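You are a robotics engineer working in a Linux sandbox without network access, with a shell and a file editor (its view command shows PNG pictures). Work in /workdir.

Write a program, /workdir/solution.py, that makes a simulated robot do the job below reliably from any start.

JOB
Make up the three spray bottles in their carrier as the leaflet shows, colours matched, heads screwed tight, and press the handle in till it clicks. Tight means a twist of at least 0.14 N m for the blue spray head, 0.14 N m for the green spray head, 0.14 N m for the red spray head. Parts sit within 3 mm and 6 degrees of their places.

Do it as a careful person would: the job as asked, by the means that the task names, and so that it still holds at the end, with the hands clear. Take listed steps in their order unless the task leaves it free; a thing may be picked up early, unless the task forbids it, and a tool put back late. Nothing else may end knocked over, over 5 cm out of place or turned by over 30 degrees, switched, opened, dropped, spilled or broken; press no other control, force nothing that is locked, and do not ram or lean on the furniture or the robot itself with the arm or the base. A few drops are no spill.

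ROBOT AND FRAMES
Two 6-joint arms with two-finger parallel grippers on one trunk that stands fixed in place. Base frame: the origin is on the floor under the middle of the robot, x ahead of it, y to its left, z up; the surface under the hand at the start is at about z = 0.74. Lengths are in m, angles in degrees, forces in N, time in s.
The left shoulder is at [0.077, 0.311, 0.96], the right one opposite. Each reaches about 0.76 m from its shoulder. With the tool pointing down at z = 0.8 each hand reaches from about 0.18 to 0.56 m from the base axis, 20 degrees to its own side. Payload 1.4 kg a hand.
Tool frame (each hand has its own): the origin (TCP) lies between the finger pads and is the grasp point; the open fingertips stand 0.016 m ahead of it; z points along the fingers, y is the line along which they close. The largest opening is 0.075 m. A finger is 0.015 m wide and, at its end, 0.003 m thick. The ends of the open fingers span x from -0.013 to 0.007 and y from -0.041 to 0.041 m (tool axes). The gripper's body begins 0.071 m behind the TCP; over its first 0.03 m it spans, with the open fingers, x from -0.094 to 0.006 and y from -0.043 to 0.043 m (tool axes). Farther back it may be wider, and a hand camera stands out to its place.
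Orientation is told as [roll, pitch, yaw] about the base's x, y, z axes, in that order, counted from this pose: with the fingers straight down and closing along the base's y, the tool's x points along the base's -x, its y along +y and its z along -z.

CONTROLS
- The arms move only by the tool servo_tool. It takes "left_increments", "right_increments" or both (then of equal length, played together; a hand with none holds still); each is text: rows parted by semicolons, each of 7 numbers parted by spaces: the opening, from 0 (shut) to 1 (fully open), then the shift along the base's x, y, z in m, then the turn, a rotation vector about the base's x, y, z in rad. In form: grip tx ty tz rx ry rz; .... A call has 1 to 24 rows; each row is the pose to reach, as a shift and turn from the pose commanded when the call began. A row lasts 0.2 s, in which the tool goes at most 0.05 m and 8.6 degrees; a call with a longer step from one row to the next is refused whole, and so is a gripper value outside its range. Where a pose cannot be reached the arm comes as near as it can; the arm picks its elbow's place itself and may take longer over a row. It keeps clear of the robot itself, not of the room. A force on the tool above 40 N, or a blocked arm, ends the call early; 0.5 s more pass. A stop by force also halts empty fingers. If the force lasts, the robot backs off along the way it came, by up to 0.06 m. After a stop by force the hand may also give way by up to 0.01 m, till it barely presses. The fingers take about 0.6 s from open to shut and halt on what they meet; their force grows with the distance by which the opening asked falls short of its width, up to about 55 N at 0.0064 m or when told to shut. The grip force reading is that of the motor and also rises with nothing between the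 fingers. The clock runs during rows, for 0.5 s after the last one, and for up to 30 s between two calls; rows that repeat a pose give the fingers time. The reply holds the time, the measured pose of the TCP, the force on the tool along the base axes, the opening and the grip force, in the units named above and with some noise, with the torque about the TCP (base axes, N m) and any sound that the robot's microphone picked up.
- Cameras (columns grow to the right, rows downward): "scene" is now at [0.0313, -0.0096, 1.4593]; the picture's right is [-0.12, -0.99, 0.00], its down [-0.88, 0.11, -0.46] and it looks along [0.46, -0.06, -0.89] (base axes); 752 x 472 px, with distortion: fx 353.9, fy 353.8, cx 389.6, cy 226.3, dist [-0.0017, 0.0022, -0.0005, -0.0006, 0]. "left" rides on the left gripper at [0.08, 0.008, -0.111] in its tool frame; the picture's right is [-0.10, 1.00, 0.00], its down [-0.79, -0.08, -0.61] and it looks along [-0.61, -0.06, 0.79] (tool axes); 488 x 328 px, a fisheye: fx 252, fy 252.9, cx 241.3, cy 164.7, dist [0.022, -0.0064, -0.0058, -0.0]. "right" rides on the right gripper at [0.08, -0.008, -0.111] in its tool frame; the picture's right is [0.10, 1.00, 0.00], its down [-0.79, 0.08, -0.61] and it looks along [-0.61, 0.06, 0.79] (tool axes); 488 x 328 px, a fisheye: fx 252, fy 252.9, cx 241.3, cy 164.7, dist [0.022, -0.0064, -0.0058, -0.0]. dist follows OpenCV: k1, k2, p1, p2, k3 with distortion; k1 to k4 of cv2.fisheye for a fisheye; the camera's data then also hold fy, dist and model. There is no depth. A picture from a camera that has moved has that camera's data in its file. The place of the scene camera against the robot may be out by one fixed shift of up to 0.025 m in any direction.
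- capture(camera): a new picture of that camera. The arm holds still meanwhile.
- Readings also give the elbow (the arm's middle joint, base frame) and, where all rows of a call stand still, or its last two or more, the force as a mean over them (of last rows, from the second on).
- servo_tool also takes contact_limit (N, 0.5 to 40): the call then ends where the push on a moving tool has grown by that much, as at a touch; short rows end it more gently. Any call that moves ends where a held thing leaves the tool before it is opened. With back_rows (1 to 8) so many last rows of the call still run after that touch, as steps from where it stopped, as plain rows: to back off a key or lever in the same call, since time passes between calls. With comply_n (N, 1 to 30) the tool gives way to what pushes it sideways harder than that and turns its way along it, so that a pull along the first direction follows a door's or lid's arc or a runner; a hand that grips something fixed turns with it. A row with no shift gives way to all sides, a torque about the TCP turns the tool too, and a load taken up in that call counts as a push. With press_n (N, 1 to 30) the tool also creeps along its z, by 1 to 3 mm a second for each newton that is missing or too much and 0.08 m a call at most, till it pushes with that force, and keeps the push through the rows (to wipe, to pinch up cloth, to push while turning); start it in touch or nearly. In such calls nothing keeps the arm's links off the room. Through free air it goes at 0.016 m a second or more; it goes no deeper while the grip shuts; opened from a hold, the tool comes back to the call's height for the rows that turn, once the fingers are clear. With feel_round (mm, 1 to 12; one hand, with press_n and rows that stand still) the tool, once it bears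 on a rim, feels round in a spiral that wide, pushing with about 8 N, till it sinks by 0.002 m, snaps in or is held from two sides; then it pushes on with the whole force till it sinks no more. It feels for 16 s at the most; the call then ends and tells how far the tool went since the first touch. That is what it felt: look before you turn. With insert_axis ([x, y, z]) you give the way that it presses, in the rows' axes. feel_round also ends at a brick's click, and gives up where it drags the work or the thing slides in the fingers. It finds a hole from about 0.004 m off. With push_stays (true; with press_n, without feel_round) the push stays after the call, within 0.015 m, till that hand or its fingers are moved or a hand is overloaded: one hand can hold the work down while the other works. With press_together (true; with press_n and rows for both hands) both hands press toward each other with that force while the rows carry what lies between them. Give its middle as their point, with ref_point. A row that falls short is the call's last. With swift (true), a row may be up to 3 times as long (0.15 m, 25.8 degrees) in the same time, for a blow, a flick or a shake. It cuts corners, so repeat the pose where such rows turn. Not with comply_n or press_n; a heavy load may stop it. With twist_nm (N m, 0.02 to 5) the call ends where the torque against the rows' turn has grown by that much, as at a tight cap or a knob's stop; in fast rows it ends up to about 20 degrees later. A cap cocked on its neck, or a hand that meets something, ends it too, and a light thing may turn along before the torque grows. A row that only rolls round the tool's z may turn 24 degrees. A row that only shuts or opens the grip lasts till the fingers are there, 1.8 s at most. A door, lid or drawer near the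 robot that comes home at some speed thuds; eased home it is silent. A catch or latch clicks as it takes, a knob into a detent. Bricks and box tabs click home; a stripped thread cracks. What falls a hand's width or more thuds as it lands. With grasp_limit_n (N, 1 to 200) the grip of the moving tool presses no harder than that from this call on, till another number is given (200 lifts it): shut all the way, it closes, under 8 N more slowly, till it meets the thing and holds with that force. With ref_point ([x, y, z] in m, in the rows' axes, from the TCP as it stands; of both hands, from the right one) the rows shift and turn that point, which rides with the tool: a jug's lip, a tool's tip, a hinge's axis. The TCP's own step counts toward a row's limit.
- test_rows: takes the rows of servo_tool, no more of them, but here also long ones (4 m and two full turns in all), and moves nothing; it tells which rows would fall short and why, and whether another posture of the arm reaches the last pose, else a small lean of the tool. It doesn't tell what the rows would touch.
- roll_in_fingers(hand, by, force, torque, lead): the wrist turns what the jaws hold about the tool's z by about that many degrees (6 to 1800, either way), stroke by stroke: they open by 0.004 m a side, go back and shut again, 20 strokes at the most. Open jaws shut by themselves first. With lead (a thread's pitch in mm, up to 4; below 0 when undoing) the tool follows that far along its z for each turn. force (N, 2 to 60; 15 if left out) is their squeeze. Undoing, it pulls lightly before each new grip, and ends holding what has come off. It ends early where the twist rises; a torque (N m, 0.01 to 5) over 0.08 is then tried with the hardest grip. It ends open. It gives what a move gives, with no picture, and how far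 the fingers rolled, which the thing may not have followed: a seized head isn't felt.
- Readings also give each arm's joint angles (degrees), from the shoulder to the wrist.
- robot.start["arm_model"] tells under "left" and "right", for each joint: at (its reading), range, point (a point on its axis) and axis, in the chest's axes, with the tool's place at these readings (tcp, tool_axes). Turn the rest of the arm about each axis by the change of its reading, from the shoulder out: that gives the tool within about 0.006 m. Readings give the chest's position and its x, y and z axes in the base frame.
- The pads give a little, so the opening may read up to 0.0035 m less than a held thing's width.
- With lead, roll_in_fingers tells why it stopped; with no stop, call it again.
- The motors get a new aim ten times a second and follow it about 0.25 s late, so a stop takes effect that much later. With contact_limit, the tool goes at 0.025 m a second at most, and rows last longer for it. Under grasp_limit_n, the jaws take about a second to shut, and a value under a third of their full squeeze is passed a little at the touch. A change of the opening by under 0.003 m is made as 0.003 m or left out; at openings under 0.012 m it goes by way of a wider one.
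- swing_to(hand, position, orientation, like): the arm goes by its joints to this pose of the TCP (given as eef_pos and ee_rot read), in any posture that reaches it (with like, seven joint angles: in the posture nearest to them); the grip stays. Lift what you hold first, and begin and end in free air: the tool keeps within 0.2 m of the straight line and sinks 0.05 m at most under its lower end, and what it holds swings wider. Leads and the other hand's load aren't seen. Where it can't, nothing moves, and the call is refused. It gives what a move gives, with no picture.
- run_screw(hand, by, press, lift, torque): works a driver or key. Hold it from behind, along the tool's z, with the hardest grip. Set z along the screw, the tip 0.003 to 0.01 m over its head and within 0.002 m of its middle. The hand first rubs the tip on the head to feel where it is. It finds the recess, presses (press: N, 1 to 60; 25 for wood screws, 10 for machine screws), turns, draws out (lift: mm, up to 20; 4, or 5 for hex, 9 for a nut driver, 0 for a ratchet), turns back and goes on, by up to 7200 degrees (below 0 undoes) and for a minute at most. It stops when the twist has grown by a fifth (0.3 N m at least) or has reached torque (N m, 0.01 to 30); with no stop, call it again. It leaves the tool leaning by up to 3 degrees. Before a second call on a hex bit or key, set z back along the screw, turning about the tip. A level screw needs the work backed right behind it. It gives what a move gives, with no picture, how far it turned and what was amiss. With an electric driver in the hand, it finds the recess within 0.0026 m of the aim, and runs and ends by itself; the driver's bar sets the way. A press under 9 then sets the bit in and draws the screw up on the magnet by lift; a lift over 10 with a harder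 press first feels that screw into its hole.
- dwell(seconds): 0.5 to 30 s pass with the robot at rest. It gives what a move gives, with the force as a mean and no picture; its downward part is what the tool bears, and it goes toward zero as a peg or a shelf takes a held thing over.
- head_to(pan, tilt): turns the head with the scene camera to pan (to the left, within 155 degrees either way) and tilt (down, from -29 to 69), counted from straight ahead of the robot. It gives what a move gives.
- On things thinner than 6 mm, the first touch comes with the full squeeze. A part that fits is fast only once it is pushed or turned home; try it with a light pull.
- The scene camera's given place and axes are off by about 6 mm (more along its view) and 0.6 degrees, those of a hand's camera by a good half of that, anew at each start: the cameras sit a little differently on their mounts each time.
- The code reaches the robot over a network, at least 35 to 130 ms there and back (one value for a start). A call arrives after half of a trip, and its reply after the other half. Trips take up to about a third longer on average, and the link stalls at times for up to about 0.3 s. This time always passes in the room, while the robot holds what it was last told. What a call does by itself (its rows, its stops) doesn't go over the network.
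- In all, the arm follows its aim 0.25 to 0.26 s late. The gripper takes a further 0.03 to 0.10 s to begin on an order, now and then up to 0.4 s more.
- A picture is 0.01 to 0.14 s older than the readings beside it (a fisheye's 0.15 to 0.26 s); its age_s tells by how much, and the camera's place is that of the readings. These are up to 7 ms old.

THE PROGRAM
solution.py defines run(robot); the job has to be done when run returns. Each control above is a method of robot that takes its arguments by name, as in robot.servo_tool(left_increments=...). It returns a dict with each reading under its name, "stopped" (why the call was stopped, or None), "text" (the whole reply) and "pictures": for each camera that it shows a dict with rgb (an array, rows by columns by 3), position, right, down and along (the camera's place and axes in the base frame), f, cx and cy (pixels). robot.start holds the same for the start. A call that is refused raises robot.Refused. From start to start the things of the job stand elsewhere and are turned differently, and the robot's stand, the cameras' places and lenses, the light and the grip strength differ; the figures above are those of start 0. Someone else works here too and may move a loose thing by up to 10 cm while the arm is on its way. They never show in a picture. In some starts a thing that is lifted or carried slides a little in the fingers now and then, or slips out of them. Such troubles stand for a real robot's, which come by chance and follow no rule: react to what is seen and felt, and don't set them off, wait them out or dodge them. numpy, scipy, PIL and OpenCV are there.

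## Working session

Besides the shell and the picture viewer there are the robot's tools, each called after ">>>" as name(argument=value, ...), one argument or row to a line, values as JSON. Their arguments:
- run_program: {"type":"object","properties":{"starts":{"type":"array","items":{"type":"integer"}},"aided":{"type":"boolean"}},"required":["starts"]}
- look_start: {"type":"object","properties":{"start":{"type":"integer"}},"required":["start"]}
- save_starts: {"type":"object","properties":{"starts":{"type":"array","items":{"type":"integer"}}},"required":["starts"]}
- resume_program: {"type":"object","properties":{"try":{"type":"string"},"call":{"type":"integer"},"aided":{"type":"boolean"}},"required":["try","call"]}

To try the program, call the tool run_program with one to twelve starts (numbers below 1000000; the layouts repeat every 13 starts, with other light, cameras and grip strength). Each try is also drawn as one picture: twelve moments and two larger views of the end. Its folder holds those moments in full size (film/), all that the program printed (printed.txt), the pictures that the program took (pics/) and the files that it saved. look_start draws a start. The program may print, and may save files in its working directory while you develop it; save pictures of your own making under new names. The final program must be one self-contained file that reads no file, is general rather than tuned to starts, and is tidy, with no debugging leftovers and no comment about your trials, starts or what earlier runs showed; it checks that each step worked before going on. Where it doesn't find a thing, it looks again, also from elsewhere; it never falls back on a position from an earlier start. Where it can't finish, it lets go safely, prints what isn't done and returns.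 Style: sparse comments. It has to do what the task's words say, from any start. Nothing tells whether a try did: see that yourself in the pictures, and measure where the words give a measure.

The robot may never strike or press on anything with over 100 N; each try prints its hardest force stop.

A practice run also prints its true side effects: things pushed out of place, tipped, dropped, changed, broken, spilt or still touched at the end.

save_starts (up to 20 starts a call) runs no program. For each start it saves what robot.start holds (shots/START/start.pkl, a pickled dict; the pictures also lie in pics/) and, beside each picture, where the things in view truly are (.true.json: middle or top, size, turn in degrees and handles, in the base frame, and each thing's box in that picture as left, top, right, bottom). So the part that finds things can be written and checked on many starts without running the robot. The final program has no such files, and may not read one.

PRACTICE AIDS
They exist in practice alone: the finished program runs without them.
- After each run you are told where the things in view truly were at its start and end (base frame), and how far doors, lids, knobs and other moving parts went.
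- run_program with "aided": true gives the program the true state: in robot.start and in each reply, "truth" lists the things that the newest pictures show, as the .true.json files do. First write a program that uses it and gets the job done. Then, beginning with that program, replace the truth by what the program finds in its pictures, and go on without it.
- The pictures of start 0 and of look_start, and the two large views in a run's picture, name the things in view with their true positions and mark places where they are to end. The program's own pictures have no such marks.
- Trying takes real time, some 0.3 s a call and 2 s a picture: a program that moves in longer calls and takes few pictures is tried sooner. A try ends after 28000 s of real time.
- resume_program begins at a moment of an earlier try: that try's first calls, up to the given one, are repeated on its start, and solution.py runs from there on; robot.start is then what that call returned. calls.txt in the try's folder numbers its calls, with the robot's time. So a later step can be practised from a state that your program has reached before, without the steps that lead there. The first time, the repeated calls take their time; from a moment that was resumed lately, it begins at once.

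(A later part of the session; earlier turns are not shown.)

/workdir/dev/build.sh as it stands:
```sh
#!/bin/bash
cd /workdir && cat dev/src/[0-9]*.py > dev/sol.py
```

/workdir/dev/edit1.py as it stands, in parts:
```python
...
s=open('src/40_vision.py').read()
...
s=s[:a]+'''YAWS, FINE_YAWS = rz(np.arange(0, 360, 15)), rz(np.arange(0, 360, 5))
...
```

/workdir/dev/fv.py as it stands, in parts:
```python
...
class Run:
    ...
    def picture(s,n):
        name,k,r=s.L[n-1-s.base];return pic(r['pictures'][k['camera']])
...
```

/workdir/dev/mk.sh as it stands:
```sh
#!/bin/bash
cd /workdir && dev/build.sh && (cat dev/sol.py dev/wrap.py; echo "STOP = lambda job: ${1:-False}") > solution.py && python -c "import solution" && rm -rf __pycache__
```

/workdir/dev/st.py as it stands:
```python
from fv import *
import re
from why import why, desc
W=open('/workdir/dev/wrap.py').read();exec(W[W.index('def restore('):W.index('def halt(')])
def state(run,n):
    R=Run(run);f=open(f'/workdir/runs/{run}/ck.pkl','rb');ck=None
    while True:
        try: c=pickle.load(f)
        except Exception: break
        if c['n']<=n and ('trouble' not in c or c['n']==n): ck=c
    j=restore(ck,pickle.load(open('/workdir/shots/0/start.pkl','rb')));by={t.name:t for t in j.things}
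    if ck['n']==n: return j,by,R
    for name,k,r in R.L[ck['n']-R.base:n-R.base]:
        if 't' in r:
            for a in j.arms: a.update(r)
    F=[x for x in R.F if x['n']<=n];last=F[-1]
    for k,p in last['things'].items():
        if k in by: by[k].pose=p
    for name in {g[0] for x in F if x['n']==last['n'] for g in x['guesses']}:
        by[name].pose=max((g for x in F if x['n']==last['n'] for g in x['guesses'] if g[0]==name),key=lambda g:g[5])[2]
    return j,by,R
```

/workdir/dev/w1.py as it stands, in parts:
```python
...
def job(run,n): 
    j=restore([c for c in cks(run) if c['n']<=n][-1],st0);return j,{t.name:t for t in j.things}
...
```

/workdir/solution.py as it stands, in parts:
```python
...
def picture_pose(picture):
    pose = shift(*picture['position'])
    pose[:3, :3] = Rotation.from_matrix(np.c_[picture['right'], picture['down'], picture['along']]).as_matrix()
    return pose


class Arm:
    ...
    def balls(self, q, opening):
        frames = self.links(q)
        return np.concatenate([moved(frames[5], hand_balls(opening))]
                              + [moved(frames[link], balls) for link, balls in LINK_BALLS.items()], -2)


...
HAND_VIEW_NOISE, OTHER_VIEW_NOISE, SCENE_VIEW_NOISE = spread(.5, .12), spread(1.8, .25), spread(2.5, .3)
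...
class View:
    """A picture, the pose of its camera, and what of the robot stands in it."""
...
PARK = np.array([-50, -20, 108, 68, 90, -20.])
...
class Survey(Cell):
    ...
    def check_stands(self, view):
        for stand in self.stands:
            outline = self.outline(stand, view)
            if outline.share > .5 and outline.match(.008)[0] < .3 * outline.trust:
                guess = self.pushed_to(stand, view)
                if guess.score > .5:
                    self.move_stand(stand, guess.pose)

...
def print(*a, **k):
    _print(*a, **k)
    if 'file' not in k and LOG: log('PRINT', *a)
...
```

>>> resume_program(
  try="053_start139",
  call=366,
)

```text
start 139: the program ran to its end; ended at 824 s after 44 calls; force stops 0; side effects: none; picture: runs/056_start139/film.png
truly, at the start (base frame, m): bottle carrier middle [0.546, -0.034, 0.769], turned -45.0 degrees; blue spray bottle middle [0.38, 0.344, 0.815], turned -130.0 degrees; blue neck ring middle [0.269, 0.133, 0.754], turned -173.0 degrees; dip tube middle [0.405, 0.263, 0.822], turned -45.0 degrees; green spray bottle middle [0.293, 0.235, 0.815], turned -149.0 degrees; green neck ring middle [0.391, 0.018, 0.754], turned 12.0 degrees; dip tube middle [0.447, 0.22, 0.822], turned -45.0 degrees; red spray bottle middle [0.374, 0.125, 0.815], turned 87.0 degrees; red neck ring middle [0.43, 0.079, 0.754], turned 52.0 degrees; dip tube middle [0.489, 0.178, 0.822], turned -45.0 degrees; blue spray head middle [0.788, -0.276, 0.768], turned 51.0 degrees; green spray head middle [0.573, -0.239, 0.763], turned 117.0 degrees; red spray head middle [0.69, -0.25, 0.791], turned 45.0 degrees; carrying handle middle [0.776, -0.115, 0.864], turned -45.0 degrees; tube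 stand middle [0.447, 0.221, 0.771], turned -45.0 degrees; storage label middle [0.313, 0.419, 0.815], turned -45.0 degrees
truly, at the end (base frame, m): bottle carrier middle [0.546, -0.034, 0.769], turned -45.0 degrees; blue spray bottle middle [0.586, 0.008, 0.82], turned -119.0 degrees; blue neck ring middle [0.586, 0.008, 0.864], turned 136.0 degrees; dip tube middle [0.242, 0.504, 0.754], turned 121.0 degrees; green spray bottle middle [0.49, -0.019, 0.82], turned 139.0 degrees; green neck ring middle [0.49, -0.018, 0.864], turned -25.0 degrees; dip tube middle [0.586, 0.008, 0.833], turned -67.0 degrees; red spray bottle middle [0.561, -0.09, 0.82], turned 44.0 degrees; red neck ring middle [0.561, -0.09, 0.864], turned 74.0 degrees; dip tube middle [0.561, -0.09, 0.833], turned -81.0 degrees; blue spray head middle [0.788, -0.276, 0.768], turned 51.0 degrees; green spray head middle [0.573, -0.239, 0.763], turned 117.0 degrees; red spray head middle [0.69, -0.25, 0.791], turned 45.0 degrees; carrying handle middle [0.776, -0.115, 0.864], turned -45.0 degrees; storage label middle [0.313, 0.419, 0.815], turned -45.0 degrees; label feeder middle [0.331, 0.437, 0.777], turned -45.0 degrees
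Left for later: the dip tube 3 is hard to get at.
Trying again: the dip tube 3 is out of reach.
Left for later: the dip tube 3 is out of reach.
Trying again: the dip tube 3 is out of reach.
ath>.NoWay: the dip tube 3 is out of reach

During handling of the above exception, another exception occurred:

Traceback (most recent call last):
  File "solution.py", line 2842, in run
    job.make_up(); job.free_hands(); print('undone', job.undone())
    ~~~~~~~~~~~^^
  File "solution.py", line 2681, in make_up
    self.work_off(tasks)
    ~~~~~~~~~~~~~^^^^^^^
  File "solution.py", line 2669, in work_off
    task()
    ~~~~^^
  File "solution.py", line 2647, in fit_tube
    self.complete(tube, bottle)
    ~~~~~~~~~~~~~^^^^^^^^^^^^^^
  File "solution.py", line 2643, in complete
    self.persist(partial(self.next_step, thing, seat), thing, doubtful=thing.seat is not None)
    ~~~~~~~~~~~~^^^^^^^^^^^^^^^^^^^^^^^^^^^^^^^^^^^^^^^^^^^^^^^^^^^^^^^^^^^^^^^^^^^^^^^^^^^^^^
  File "solution.py", line 2638, in persist
    raise Trouble(trouble)
<run_path>.Trouble: the dip tube 3 is out of reach

410 calls, t 824, real 135, cpu 36
```

```bash
cd /workdir/dev; grep -v "fit sight" ../runs/056_start139/log.txt | cut -c1-170 | head -40; cat src/55_grasps.py | sed -n 1,260p
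```

```text
   0    0.0  resume 366 723.0 727.1
 366  723.0  ===== advance dip tube 3 green bottle
 366  723.0  refresh
 367  723.0  locate dip tube 3
 367  723.0   search dip tube 3
 368  729.6     !! servo_tool {'left hand out of reach, approached as far as the arm can': 'row 4 (row 4: joint 3 at its end (1 is at the shoulder); short by 0.015 m and 
 370  733.9    look L [-17. -11.   9.]
 372  739.8    look L [-6. 12. 26.]
 372  739.8    sight None
 374  746.5    look L [ 1.  6. 21.]
 376  750.6    look L [-6. -8. 20.]
 376  750.6    sight 0.75/159 at [241.4 500.4 756.4] lean 93
 378  757.4   look L [-8. -2. 21.]
 380  760.7   look L [-1.  6. 21.]
 380  760.7   sight 0.86/159 at [239.5 499.3 753.4] lean 91
 380  760.7   fit locate label feeder 0.66/211 [-2.1 -3.9  1.1  0.6  0.1  1. ]
 380  760.7  pick (inf,L,0){}
 380  760.7  pick (inf,L,0){}
 380  760.7  pick (inf,L,0){}
 380  760.7  pick (inf,L,0){}
 380  760.7  PRINT Left for later: the dip tube 3 is hard to get at.
 380  760.7  free_hands
 381  765.9  ===== advance dip tube 3 green bottle
 381  765.9  refresh
 382  765.9  locate dip tube 3
 384  768.7   look L [-10.  -4.  27.]
 386  773.3   look L [11. -6. 26.]
 386  773.3   sight 0.87/129 at [238.3 500.8 755. ] lean 92
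 386  773.3   fit locate label feeder 0.74/214 [-0.5  1.7 -0.9  0.2  0.5 -0.4]
 386  773.3  pick (inf,L,0){}
 386  773.3  pick (inf,L,0){}
 386  773.3  pick (inf,L,0){}
 386  773.3  pick (inf,L,0){}
 386  773.3  PRINT Trying again: the dip tube 3 is out of reach.
 386  773.3  ===== recover
 386  773.3  recover
 388  778.7   refresh
 390  782.4  ===== advance dip tube 3 green bottle
 390  782.4  refresh
 391  782.4  locate dip tube 3


# ---------------------------------------------------------------- grasps, hand-overs and regrasps

APPROACH = shift(z=[0, -.015, -.03, -.05])
SPINS = rz(np.arange(0, 360, 10))
LIFTS = {'bottle': .05, 'ring': .04, 'tube': .06, 'head': .04, 'handle': .045}
HAND_OVER_COST, PUT_DOWN_COST, IMPROVISED_COST = 3.0, 3.5, 6.0
DRAG = .05
DRAG_RANGE = ([-.05, -.015, -.015, -45, 0, -110], [.02, .015, .03, 45, 80, 110])  # fingertip's place and tool's turn
# The poses in which a part may be put down on the way.
STATIONS = {'bottle': SPINS, 'ring': np.r_[SPINS, SPINS @ OTHER_FACE],
            'tube': (shift(z=.008) @ SPINS[::3, None] @ ry(86) @ shift(z=-.07) @ SPINS[::3]).reshape(-1, 4, 4),
            'handle': (shift(z=.009) @ SPINS[::3, None] @ rx(89) @ shift(z=-.12) @ SPINS[::18]).reshape(-1, 4, 4),
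            'head': np.concatenate([shift(z=z) @ SPINS[::3] @ rx(roll)
                                    for z, roll in ((0, 0), (.017, 98), (.017, -98))])}


def pick_path(kind, tools):
    return np.concatenate([shift(z=LIFTS[kind]) @ tools[:, None], tools[:, None] @ APPROACH], 1)


def pinch(x, z, tilt, depth):
    """The tool across y at a point of a part (mm), which lies depth mm ahead of the TCP."""
    return shift(x * MM, 0, z * MM) @ ry(-tilt) @ DOWN @ shift(z=-depth * MM)


def rim_pinch(floor, tilt):
    """A pinch on a low round rim, with the fingertips' lowest corner at floor."""
    return pinch(0, floor + 7 * abs(math.cos(tilt * DEG)) + 7 * abs(math.sin(tilt * DEG)), tilt, 9)


# Each grasp: the tool's pose on the part, the width, the gap for each finger, a cost, and whether it is firm.
def bottle_grasps():
    for tilt in range(-130, 131, 10):
        yield pinch(0, 121, tilt, 4), 25, 8, abs(tilt) / 150, True
    for z, tilt in product((40, 74), (*range(45, 136, 15), *range(-135, -44, 15))):
        yield pinch(0, z, tilt, 0), 52, 8, .8 + abs(abs(tilt) - 90) / 150, True


def ring_grasps():
    for face in (np.eye(4), OTHER_FACE):
        for tilt in range(-80, 81, 10):
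            yield face @ rim_pinch(2.5, tilt), 39, 6, abs(tilt) / 100, True
        for side, roll, tilt in product((-1, 1), (-10, 0, 10), range(-40, 41, 10)):
            wall = shift(0, side * .0165, .005) @ rx(roll) @ shift(z=-.005)
            yield face @ wall @ rim_pinch(3 + abs(roll) / 8, tilt), 7, 5.5, .5 + abs(roll) / 20, False


def tube_grasps():
    for tilt in range(-80, 81, 10):
        yield rim_pinch(127.5, tilt), 12, 9, abs(tilt) / 150, True
    for z, tilt in product((65, 100), (*range(45, 136, 15), *range(-135, -44, 15))):
        yield pinch(0, z, tilt, 12), 6, 9, .5 + abs(abs(tilt) - 90) / 150, False


def head_grasps():
    for flip, tilt in product((0, 180), range(-120, 121, 10)):
        yield shift(-.005) @ rz(flip) @ pinch(0, 53, tilt, 4), 24, 8, abs(tilt) / 200, True
    for spin, tilt in product(SPINS, range(-135, 136, 15)):
        yield spin @ rim_pinch(3, tilt), 33, 5.5, .3, True
    for spin, tilt in product(SPINS, range(-180, 180, 15)):
        yield spin @ pinch(0, 11, tilt, 11), 33, 3.6, 1.5, False
    for spin, tilt in product(SPINS, (174, 184)):
        yield spin @ shift(y=.0138) @ pinch(0, .5, tilt, 11) @ shift(.0018), 7, 7, 1.8, False
    for roll, tilt, (depth, gap) in product((-90, 90), range(-180, 180, 10), ((8, 6), (12, 4))):
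        yield shift(.046, 0, .0563) @ rx(roll) @ pinch(0, 0, tilt, depth), 17.5, gap, depth / 5, False
        yield shift(z=.0335) @ rx(roll) @ pinch(0, 0, tilt, depth - 2), 67, 4, depth / 4, False
    for tilt in range(-180, 180, 15):
        for along in (0, -.006):
            yield shift(.0375, 0, .0115) @ ry(-26.6) @ shift(z=along) @ rz(90) @ pinch(0, 0, tilt, 9), 5, 6, 3, False
        for x, z, width in ((39, 8, 11.5), (-23, 57, 22), (30, 57, 19.5)):
            yield pinch(x, z, tilt, 9), width, 6, 2.5, False


def handle_grasps():
    for flip, x, roll, tilt in product((0, 180), (0, -22, 22), range(-90, 91, 15), range(-90, 91, 15)):
        cost = (abs(roll) + abs(tilt)) / 200 + abs(x) / 20
        yield rz(flip) @ shift(z=.21) @ rx(roll) @ pinch(x, 0, tilt, 3), 21, 8, cost, True
    for spin, z, tilt in product(SPINS[::2], (120, 155, 183), (60, 75, 90, 105, -70, -90, -110)):
        yield spin @ pinch(0, z, tilt, 7), 14, 8, .6, True


class Grasps:
    """The ways to hold a kind of part."""

    def __init__(self, shape, options, round_part):
        poses, width, gap, cost, firm = map(np.array, zip(*options))
        width, opening = width * MM, (width + 2 * gap) * MM
        part = [Thing('part', 'part', shape, pose=np.eye(4))]
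        free = clearance(moved(poses[:, None] @ APPROACH, hand_balls(opening)[:, None]), part).min(1)
        good = np.flatnonzero((free > .002) & (clearance(moved(poses, hand_balls(width)), part) > -.002))
        self.spins = SPINS if round_part else SPINS[:1]
        self.poses, self.closed = np.zeros((2, 0, 4, 4))
        self.width = self.opening = self.cost = self.firm = np.zeros(0, bool)
        self.add(*(values[good] for values in (poses, poses, width, opening, cost + np.exp(-free / .002) * 2, firm)))

    def add(self, poses, closed, *values):
        """closed is the tool's pose on the part once the pads have turned the part square to themselves."""
        self.poses, self.closed = (np.r_[old, (self.spins @ new[:, None]).reshape(-1, 4, 4)]
                                   for old, new in ((self.poses, poses), (self.closed, closed)))
        self.width, self.opening, self.cost, self.firm = (
            np.r_[old, np.repeat(new, len(self.spins))]
            for old, new in zip((self.width, self.opening, self.cost, self.firm), values))

    def bent(self, index, bend):
        """Poses, closed poses and openings of grasps that are shifted and skewed; each bend lies within -1 to 1."""
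        along, across, back, pitch, roll, yaw, wider = bend.T
        width, tip = self.width[index], shift(z=.011)
        skew = np.minimum(42, .3 / width)
        closed = self.poses[index] @ tip @ shift(along * .003, 0, back * .002 - .001) @ ry(pitch * 10)
        poses = closed @ rx(roll * skew) @ rz(yaw * skew) @ shift(y=across * .003)
        return poses @ inv(tip), closed @ inv(tip), np.minimum(self.opening[index] + .002 + wider * .007, FULL_OPENING)

    def improvise(self, arm, thing, obstacles):
        """Adds grasps that are bent till they get at a part in a tight spot."""
        rng = np.random.default_rng(len(self.poses))
        floors, others = split_floors(obstacles)
        usual = np.flatnonzero(self.cost < IMPROVISED_COST)
        share = self.width[usual] ** -2
        index = usual.repeat(np.maximum(1, (4000 * share / share.sum()).astype(int)))
        bend = rng.uniform(-1, 1, (len(index), 7))
        for _ in range(8):
            poses, closed, opening = self.bent(index, bend)
            q = arm.solve(pick_path(thing.kind, thing.pose @ poses))
            room = np.minimum((arm.freedom(q).min(1) - 2) * MM, .008)
            near = np.flatnonzero(room > -.006)
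            for part in np.split(near, range(150, len(near), 150)) if len(near) else ():
                balls = arm.balls(q[part], opening[part, None])
                room[part] = np.min([room[part], clearance(balls, others, .01).min(1),
                                     3 * clearance(balls, floors, .004).min(1),
                                     2 * clearance(balls[:, 1:], [thing], .005).min(1) - .002], 0)
            cost = self.cost[index] + norm(bend) / 4 + norm((poses - closed)[:, :3, 1]) * 4
            order = np.argsort(cost + 4 * np.exp(-np.maximum(room, -.01) / .002))
            best = order[np.sort(np.unique(index[order], return_index=True)[1])[:40]]
            good = best[room[best] > .0012][:4]
            found = poses[good], closed[good], self.width[index[good]], opening[good], IMPROVISED_COST + cost[good]
            steps = rng.normal(size=(len(best), 14, 7)) * .35 * (np.arange(14) > 0)[:, None]
            index, bend = index[best].repeat(14), np.clip(bend[best, None] + steps, -1, 1).reshape(-1, 7)
        self.add(*found, np.zeros(len(good), bool))


GRASPS = {'bottle': Grasps(bottle_shape(RED), bottle_grasps(), True),
          'ring': Grasps(ring_shape(RED), ring_grasps(), True),
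          'tube': Grasps(TUBE, tube_grasps(), True),
          'head': Grasps(head_shape(RED), head_grasps(), False),
          'handle': Grasps(HANDLE, handle_grasps(), False)}
NO_WAY = (np.inf, None)


def cheapest(cost, count):
    order = np.argsort(cost)[:count]
    return order[np.isfinite(cost[order])]


def best_of(*options):
    return min(options, key=lambda option: option[0])


def best_hook(arm, thing, obstacles, bench):
    """The (cost, tool, pull) by which shut fingers hook a low part best to draw it nearer."""
    inward, solids, best = bearing(arm.base - thing.centre), split_floors(obstacles)[1], NO_WAY
    for askew in range(-60, 61, 15):
        way = rz(inward + askew)
        steps = shift(*np.outer(way[:3, 0], np.linspace(0, DRAG, 6)))
        room = clearance(moved(steps @ thing.pose, skin_balls(thing)), solids, .008)
        toll = (room[0] - room.min()) * 500 + (askew / 40) ** 2
        if toll < best[0] and apply(inv(bench) @ steps[-1], thing.centre)[0, 0] > -.21:
            ahead, aside, up, yaw, tilt, roll = RANDOM.uniform(*DRAG_RANGE, (40000, 6)).T
            tips = thing.centre + apply(way, np.c_[ahead, aside, up])
            tools = shift(*tips.T) @ rz(inward + 180 + yaw) @ ry(-tilt) @ DOWN @ rz(roll) @ shift(z=-.016)
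            tools = tools[arm.freedom(arm.solve(tools)) > 2.5][:4000]
            tools = tools[abs(clearance(moved(tools, hand_balls(0)), [thing]) - .002) < .002]
            hook = -clearance(moved(steps[1:3, None] @ tools, hand_balls(0)[:2 * len(FINGER)]), [thing]).min(0)
            some = cheapest(np.where(hook > .0015, -hook, np.inf), 60)
            paths = np.concatenate([shift(z=[.04, .02]), steps]) @ tools[some, None]
            cost = toll + rate(arm, paths, 0, obstacles) / 2 - np.minimum(hook[some], .008) * 600
            best = best_of(best, *((cost[i], tools[some[i]], way[:3, 0] * DRAG) for i in cheapest(cost, 1)))
    return best


class Plan:
    """Chooses hands and grasps that take a part along one of its entry paths (path, waypoint, 4, 4)."""

    def __init__(self, cell, thing, entries=np.zeros((0, 1, 4, 4)), tolls=0):
        self.cell, self.thing, self.entries, self.tolls = cell, thing, entries, tolls
        self.grasps, self.obstacles = GRASPS[thing.kind], cell.around(thing)
        self.solids = split_floors(self.obstacles)[1]
        self.placing, self.direct_costs = {}, {}
        spins = len(self.grasps.spins)
        for arm in cell.arms:
            costs = [(self.path_costs(arm, self.grasps.poses[i], i, entries) + tolls).min(initial=np.inf)
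                     if self.grasps.firm[i] else np.inf for i in range(0, len(self.grasps.poses), spins)]
            self.placing[arm] = np.repeat(costs, spins)

    def path_costs(self, arm, grip, index, paths):
        tools = paths[:, ::-1] @ grip
        tools = np.concatenate([tools, tools[:, :1] @ APPROACH[2]], 1)
        return rate(arm, tools, self.grasps.opening[index], self.obstacles)

    def pick_costs(self, arm, pose, indices=slice(None)):
        tools = pick_path(self.thing.kind, pose @ self.grasps.poses[indices])
        return rate(arm, tools, self.grasps.opening[indices], self.obstacles) + self.grasps.cost[indices]

    def alike(self, index):
        poses, width = self.grasps.poses, self.grasps.width
        return (norm(poses[:, :3, 2] - poses[index, :3, 2]) < .45) & (width == width[index])

    def pick(self, pose, deep=False):
        """The cheapest (cost, arm, grasp) to take the part where it rests; deep allows one more step on the way."""
        costs = {arm: self.pick_costs(arm, pose) + self.cell.grudges(self.thing, arm) for arm in self.cell.arms}
        totals = {arm: cost + self.placing[arm] for arm, cost in costs.items()}
        best = best_of(*((total.min(), arm, total.argmin()) for arm, total in totals.items()))
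        for _, (arm, cost) in product(range(4), costs.items()):
            index = cost.argmin()
            if cost[index] < best[0] and not (deep and best[0] < np.inf):
                onward = self.onward(arm, self.grasps.closed[index], index, best[0] - cost[index], deep)
                best = best_of(best, (cost[index] + onward[0], arm, index))
                cost[self.alike(index)] = np.inf
        return best

    def onward(self, arm, grip, index, limit=np.inf, deep=False):
        """The cheapest (cost, action, details) for a part in a hand; dearer ways than limit are not sought."""
        best, taker, width = NO_WAY, self.cell.other(arm), self.grasps.width[index]
        if self.grasps.firm[index] and len(self.entries):
            cost = self.path_costs(arm, grip, index, self.entries) + self.tolls
            best = (cost.min(), 'insert', self.entries[cost.argmin()])
        if min(limit, best[0]) > HAND_OVER_COST + 1:
            best = best_of(best, self.hand_over(arm, grip, width, self.placing[taker]))
        if min(limit, best[0]) > PUT_DOWN_COST + (2 if self.thing.colour in COLOURS else 9):
            best = best_of(best, self.put_down(arm, grip, index, self.direct_cost, 24))
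        if deep and best[0] == np.inf:
            best = self.put_down(arm, grip, index, lambda rest: self.pick(rest)[0], 5)
        values = np.zeros(len(self.grasps.poses))
        for _ in range(6 if deep and best[0] == np.inf else 0):
            cost, *relay = self.hand_over(arm, grip, width, values)
            if cost < best[0]:
                best = best_of(best, (cost + self.onward(taker, self.grasps.poses[relay[2]], relay[2])[0], *relay))
                values[self.alike(relay[2])] = np.inf
        return best

    def free_places(self, arm, count=4):
        """Places on the board that have room and lie well for an arm, with a cost for each."""
        places = apply(self.cell.bench, grid(np.arange(-.21, .03, .02), np.arange(-.34, .35, .02), [0]).T)
        room = clearance(np.c_[places + [0, 0, .004], np.zeros(len(places))][:, None], self.solids, .11)
        cost = (.11 - room) * 12 + abs(norm((places - arm.base)[:, :2]) - .38) * 6
        cost[room < .04] = np.inf
        for _ in range(count):
            best = cost.argmin()
            if cost[best] < np.inf:
                yield places[best], cost[best]
                cost[norm(places - places[best]) < .08] = np.inf

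    def put_down(self, arm, grip, index, cost_from, count, height=0):
        """The cheapest way on by a rest on the board; cost_from rates a resting pose, count of them at most."""
        stations, options, best = STATIONS[self.thing.kind], [], NO_WAY
        for place, toll in self.free_places(arm):
            paths = shift(z=[height + .04, height]) @ (shift(*place) @ stations)[:, None]
            room = clearance(moved(paths, skin_balls(self.thing)), self.solids).min(1)
            costs = np.where(room > .012, self.path_costs(arm, grip, index, paths) + toll + PUT_DOWN_COST, np.inf)
```

```bash
cd /workdir/dev; cat > s5.py <<'E'
from w1 import *
from fv import Run
R=Run('053_start139')
np.set_printoptions(precision=3,suppress=True,linewidth=200)
for n0 in (358,366,411,470):
    j,by=job('053_start139',n0)
    n=next(i for i in range(n0+1,n0+60) if R.L[i-1][0]=='capture' and R.L[i-1][1]['camera']=='scene')
    p=R.picture(n);balls=np.vstack([e.balls(PARK,e.opening) for e in j.arms])
    v=View(p,j.scene_error@picture_pose(p),SCENE_VIEW_NOISE,balls)
    old=[s.centre for s in j.stands];t=by['dip tube 3'];r=[x[:3,3] for x in t.rested]
    j.check_stands(v)
    print(n0,n,[(s.name,(s.centre-o).round(3)) for s,o in zip(j.stands,old)],r,[x[:3,3] for x in t.rested])
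E
python s5.py; ./mk.sh; tail -1 ../solution.py; cp -r src src_057
```

```text
358 359 [('tube stand', array([0., 0., 0.])), ('handle stand', array([0., 0., 0.]))] [array([0.408, 0.259, 0.751])] [array([0.408, 0.259, 0.751])]
366 367 [('tube stand', array([ 0.004, -0.033, -0.   ])), ('handle stand', array([0., 0., 0.]))] [array([0.408, 0.259, 0.751])] [array([0.406, 0.22 , 0.751])]
411 412 [('tube stand', array([ 0.075, -0.083,  0.   ])), ('handle stand', array([0., 0., 0.]))] [array([0.408, 0.259, 0.751])] [array([0.483, 0.176, 0.751])]
470 513 [('tube stand', array([ 0.093, -0.082,  0.   ])), ('handle stand', array([0., 0., 0.]))] [array([0.408, 0.259, 0.751])] [array([0.505, 0.181, 0.751])]
STOP = lambda job: False
```

```bash
cd /workdir; dev/build.sh; cp dev/sol.py solution.py; python -c "import solution"; rm -rf __pycache__; grep -n "open(\|pickle\|truth\|/workdir" solution.py; head -30 solution.py; wc -l solution.py; md5sum solution.py
```

```text
"""Makes up three spray bottles in their carrier with two arms and three cameras.

Poses are 4x4 matrices in the base frame, lengths in metres, angles in degrees.
"""
import math
from contextlib import suppress
from functools import partial
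from itertools import product

import cv2
import numpy as np
from scipy.sparse.csgraph import dijkstra
from scipy.spatial import ConvexHull
from scipy.spatial.distance import cdist
from scipy.spatial.transform import Rotation

MM = 1e-3
DEG = math.pi / 180
RANDOM = np.random.default_rng(0)


class Trouble(Exception):
    """A step did not work; the caller may look again and retry."""
    weight = 1  # the share of one's patience that it uses up


class OutOfBounds(Trouble):
    """The controller would not take the arm along a route."""


2713 solution.py
090a88d67f565e013072fbcbceadbfcd  solution.py
```

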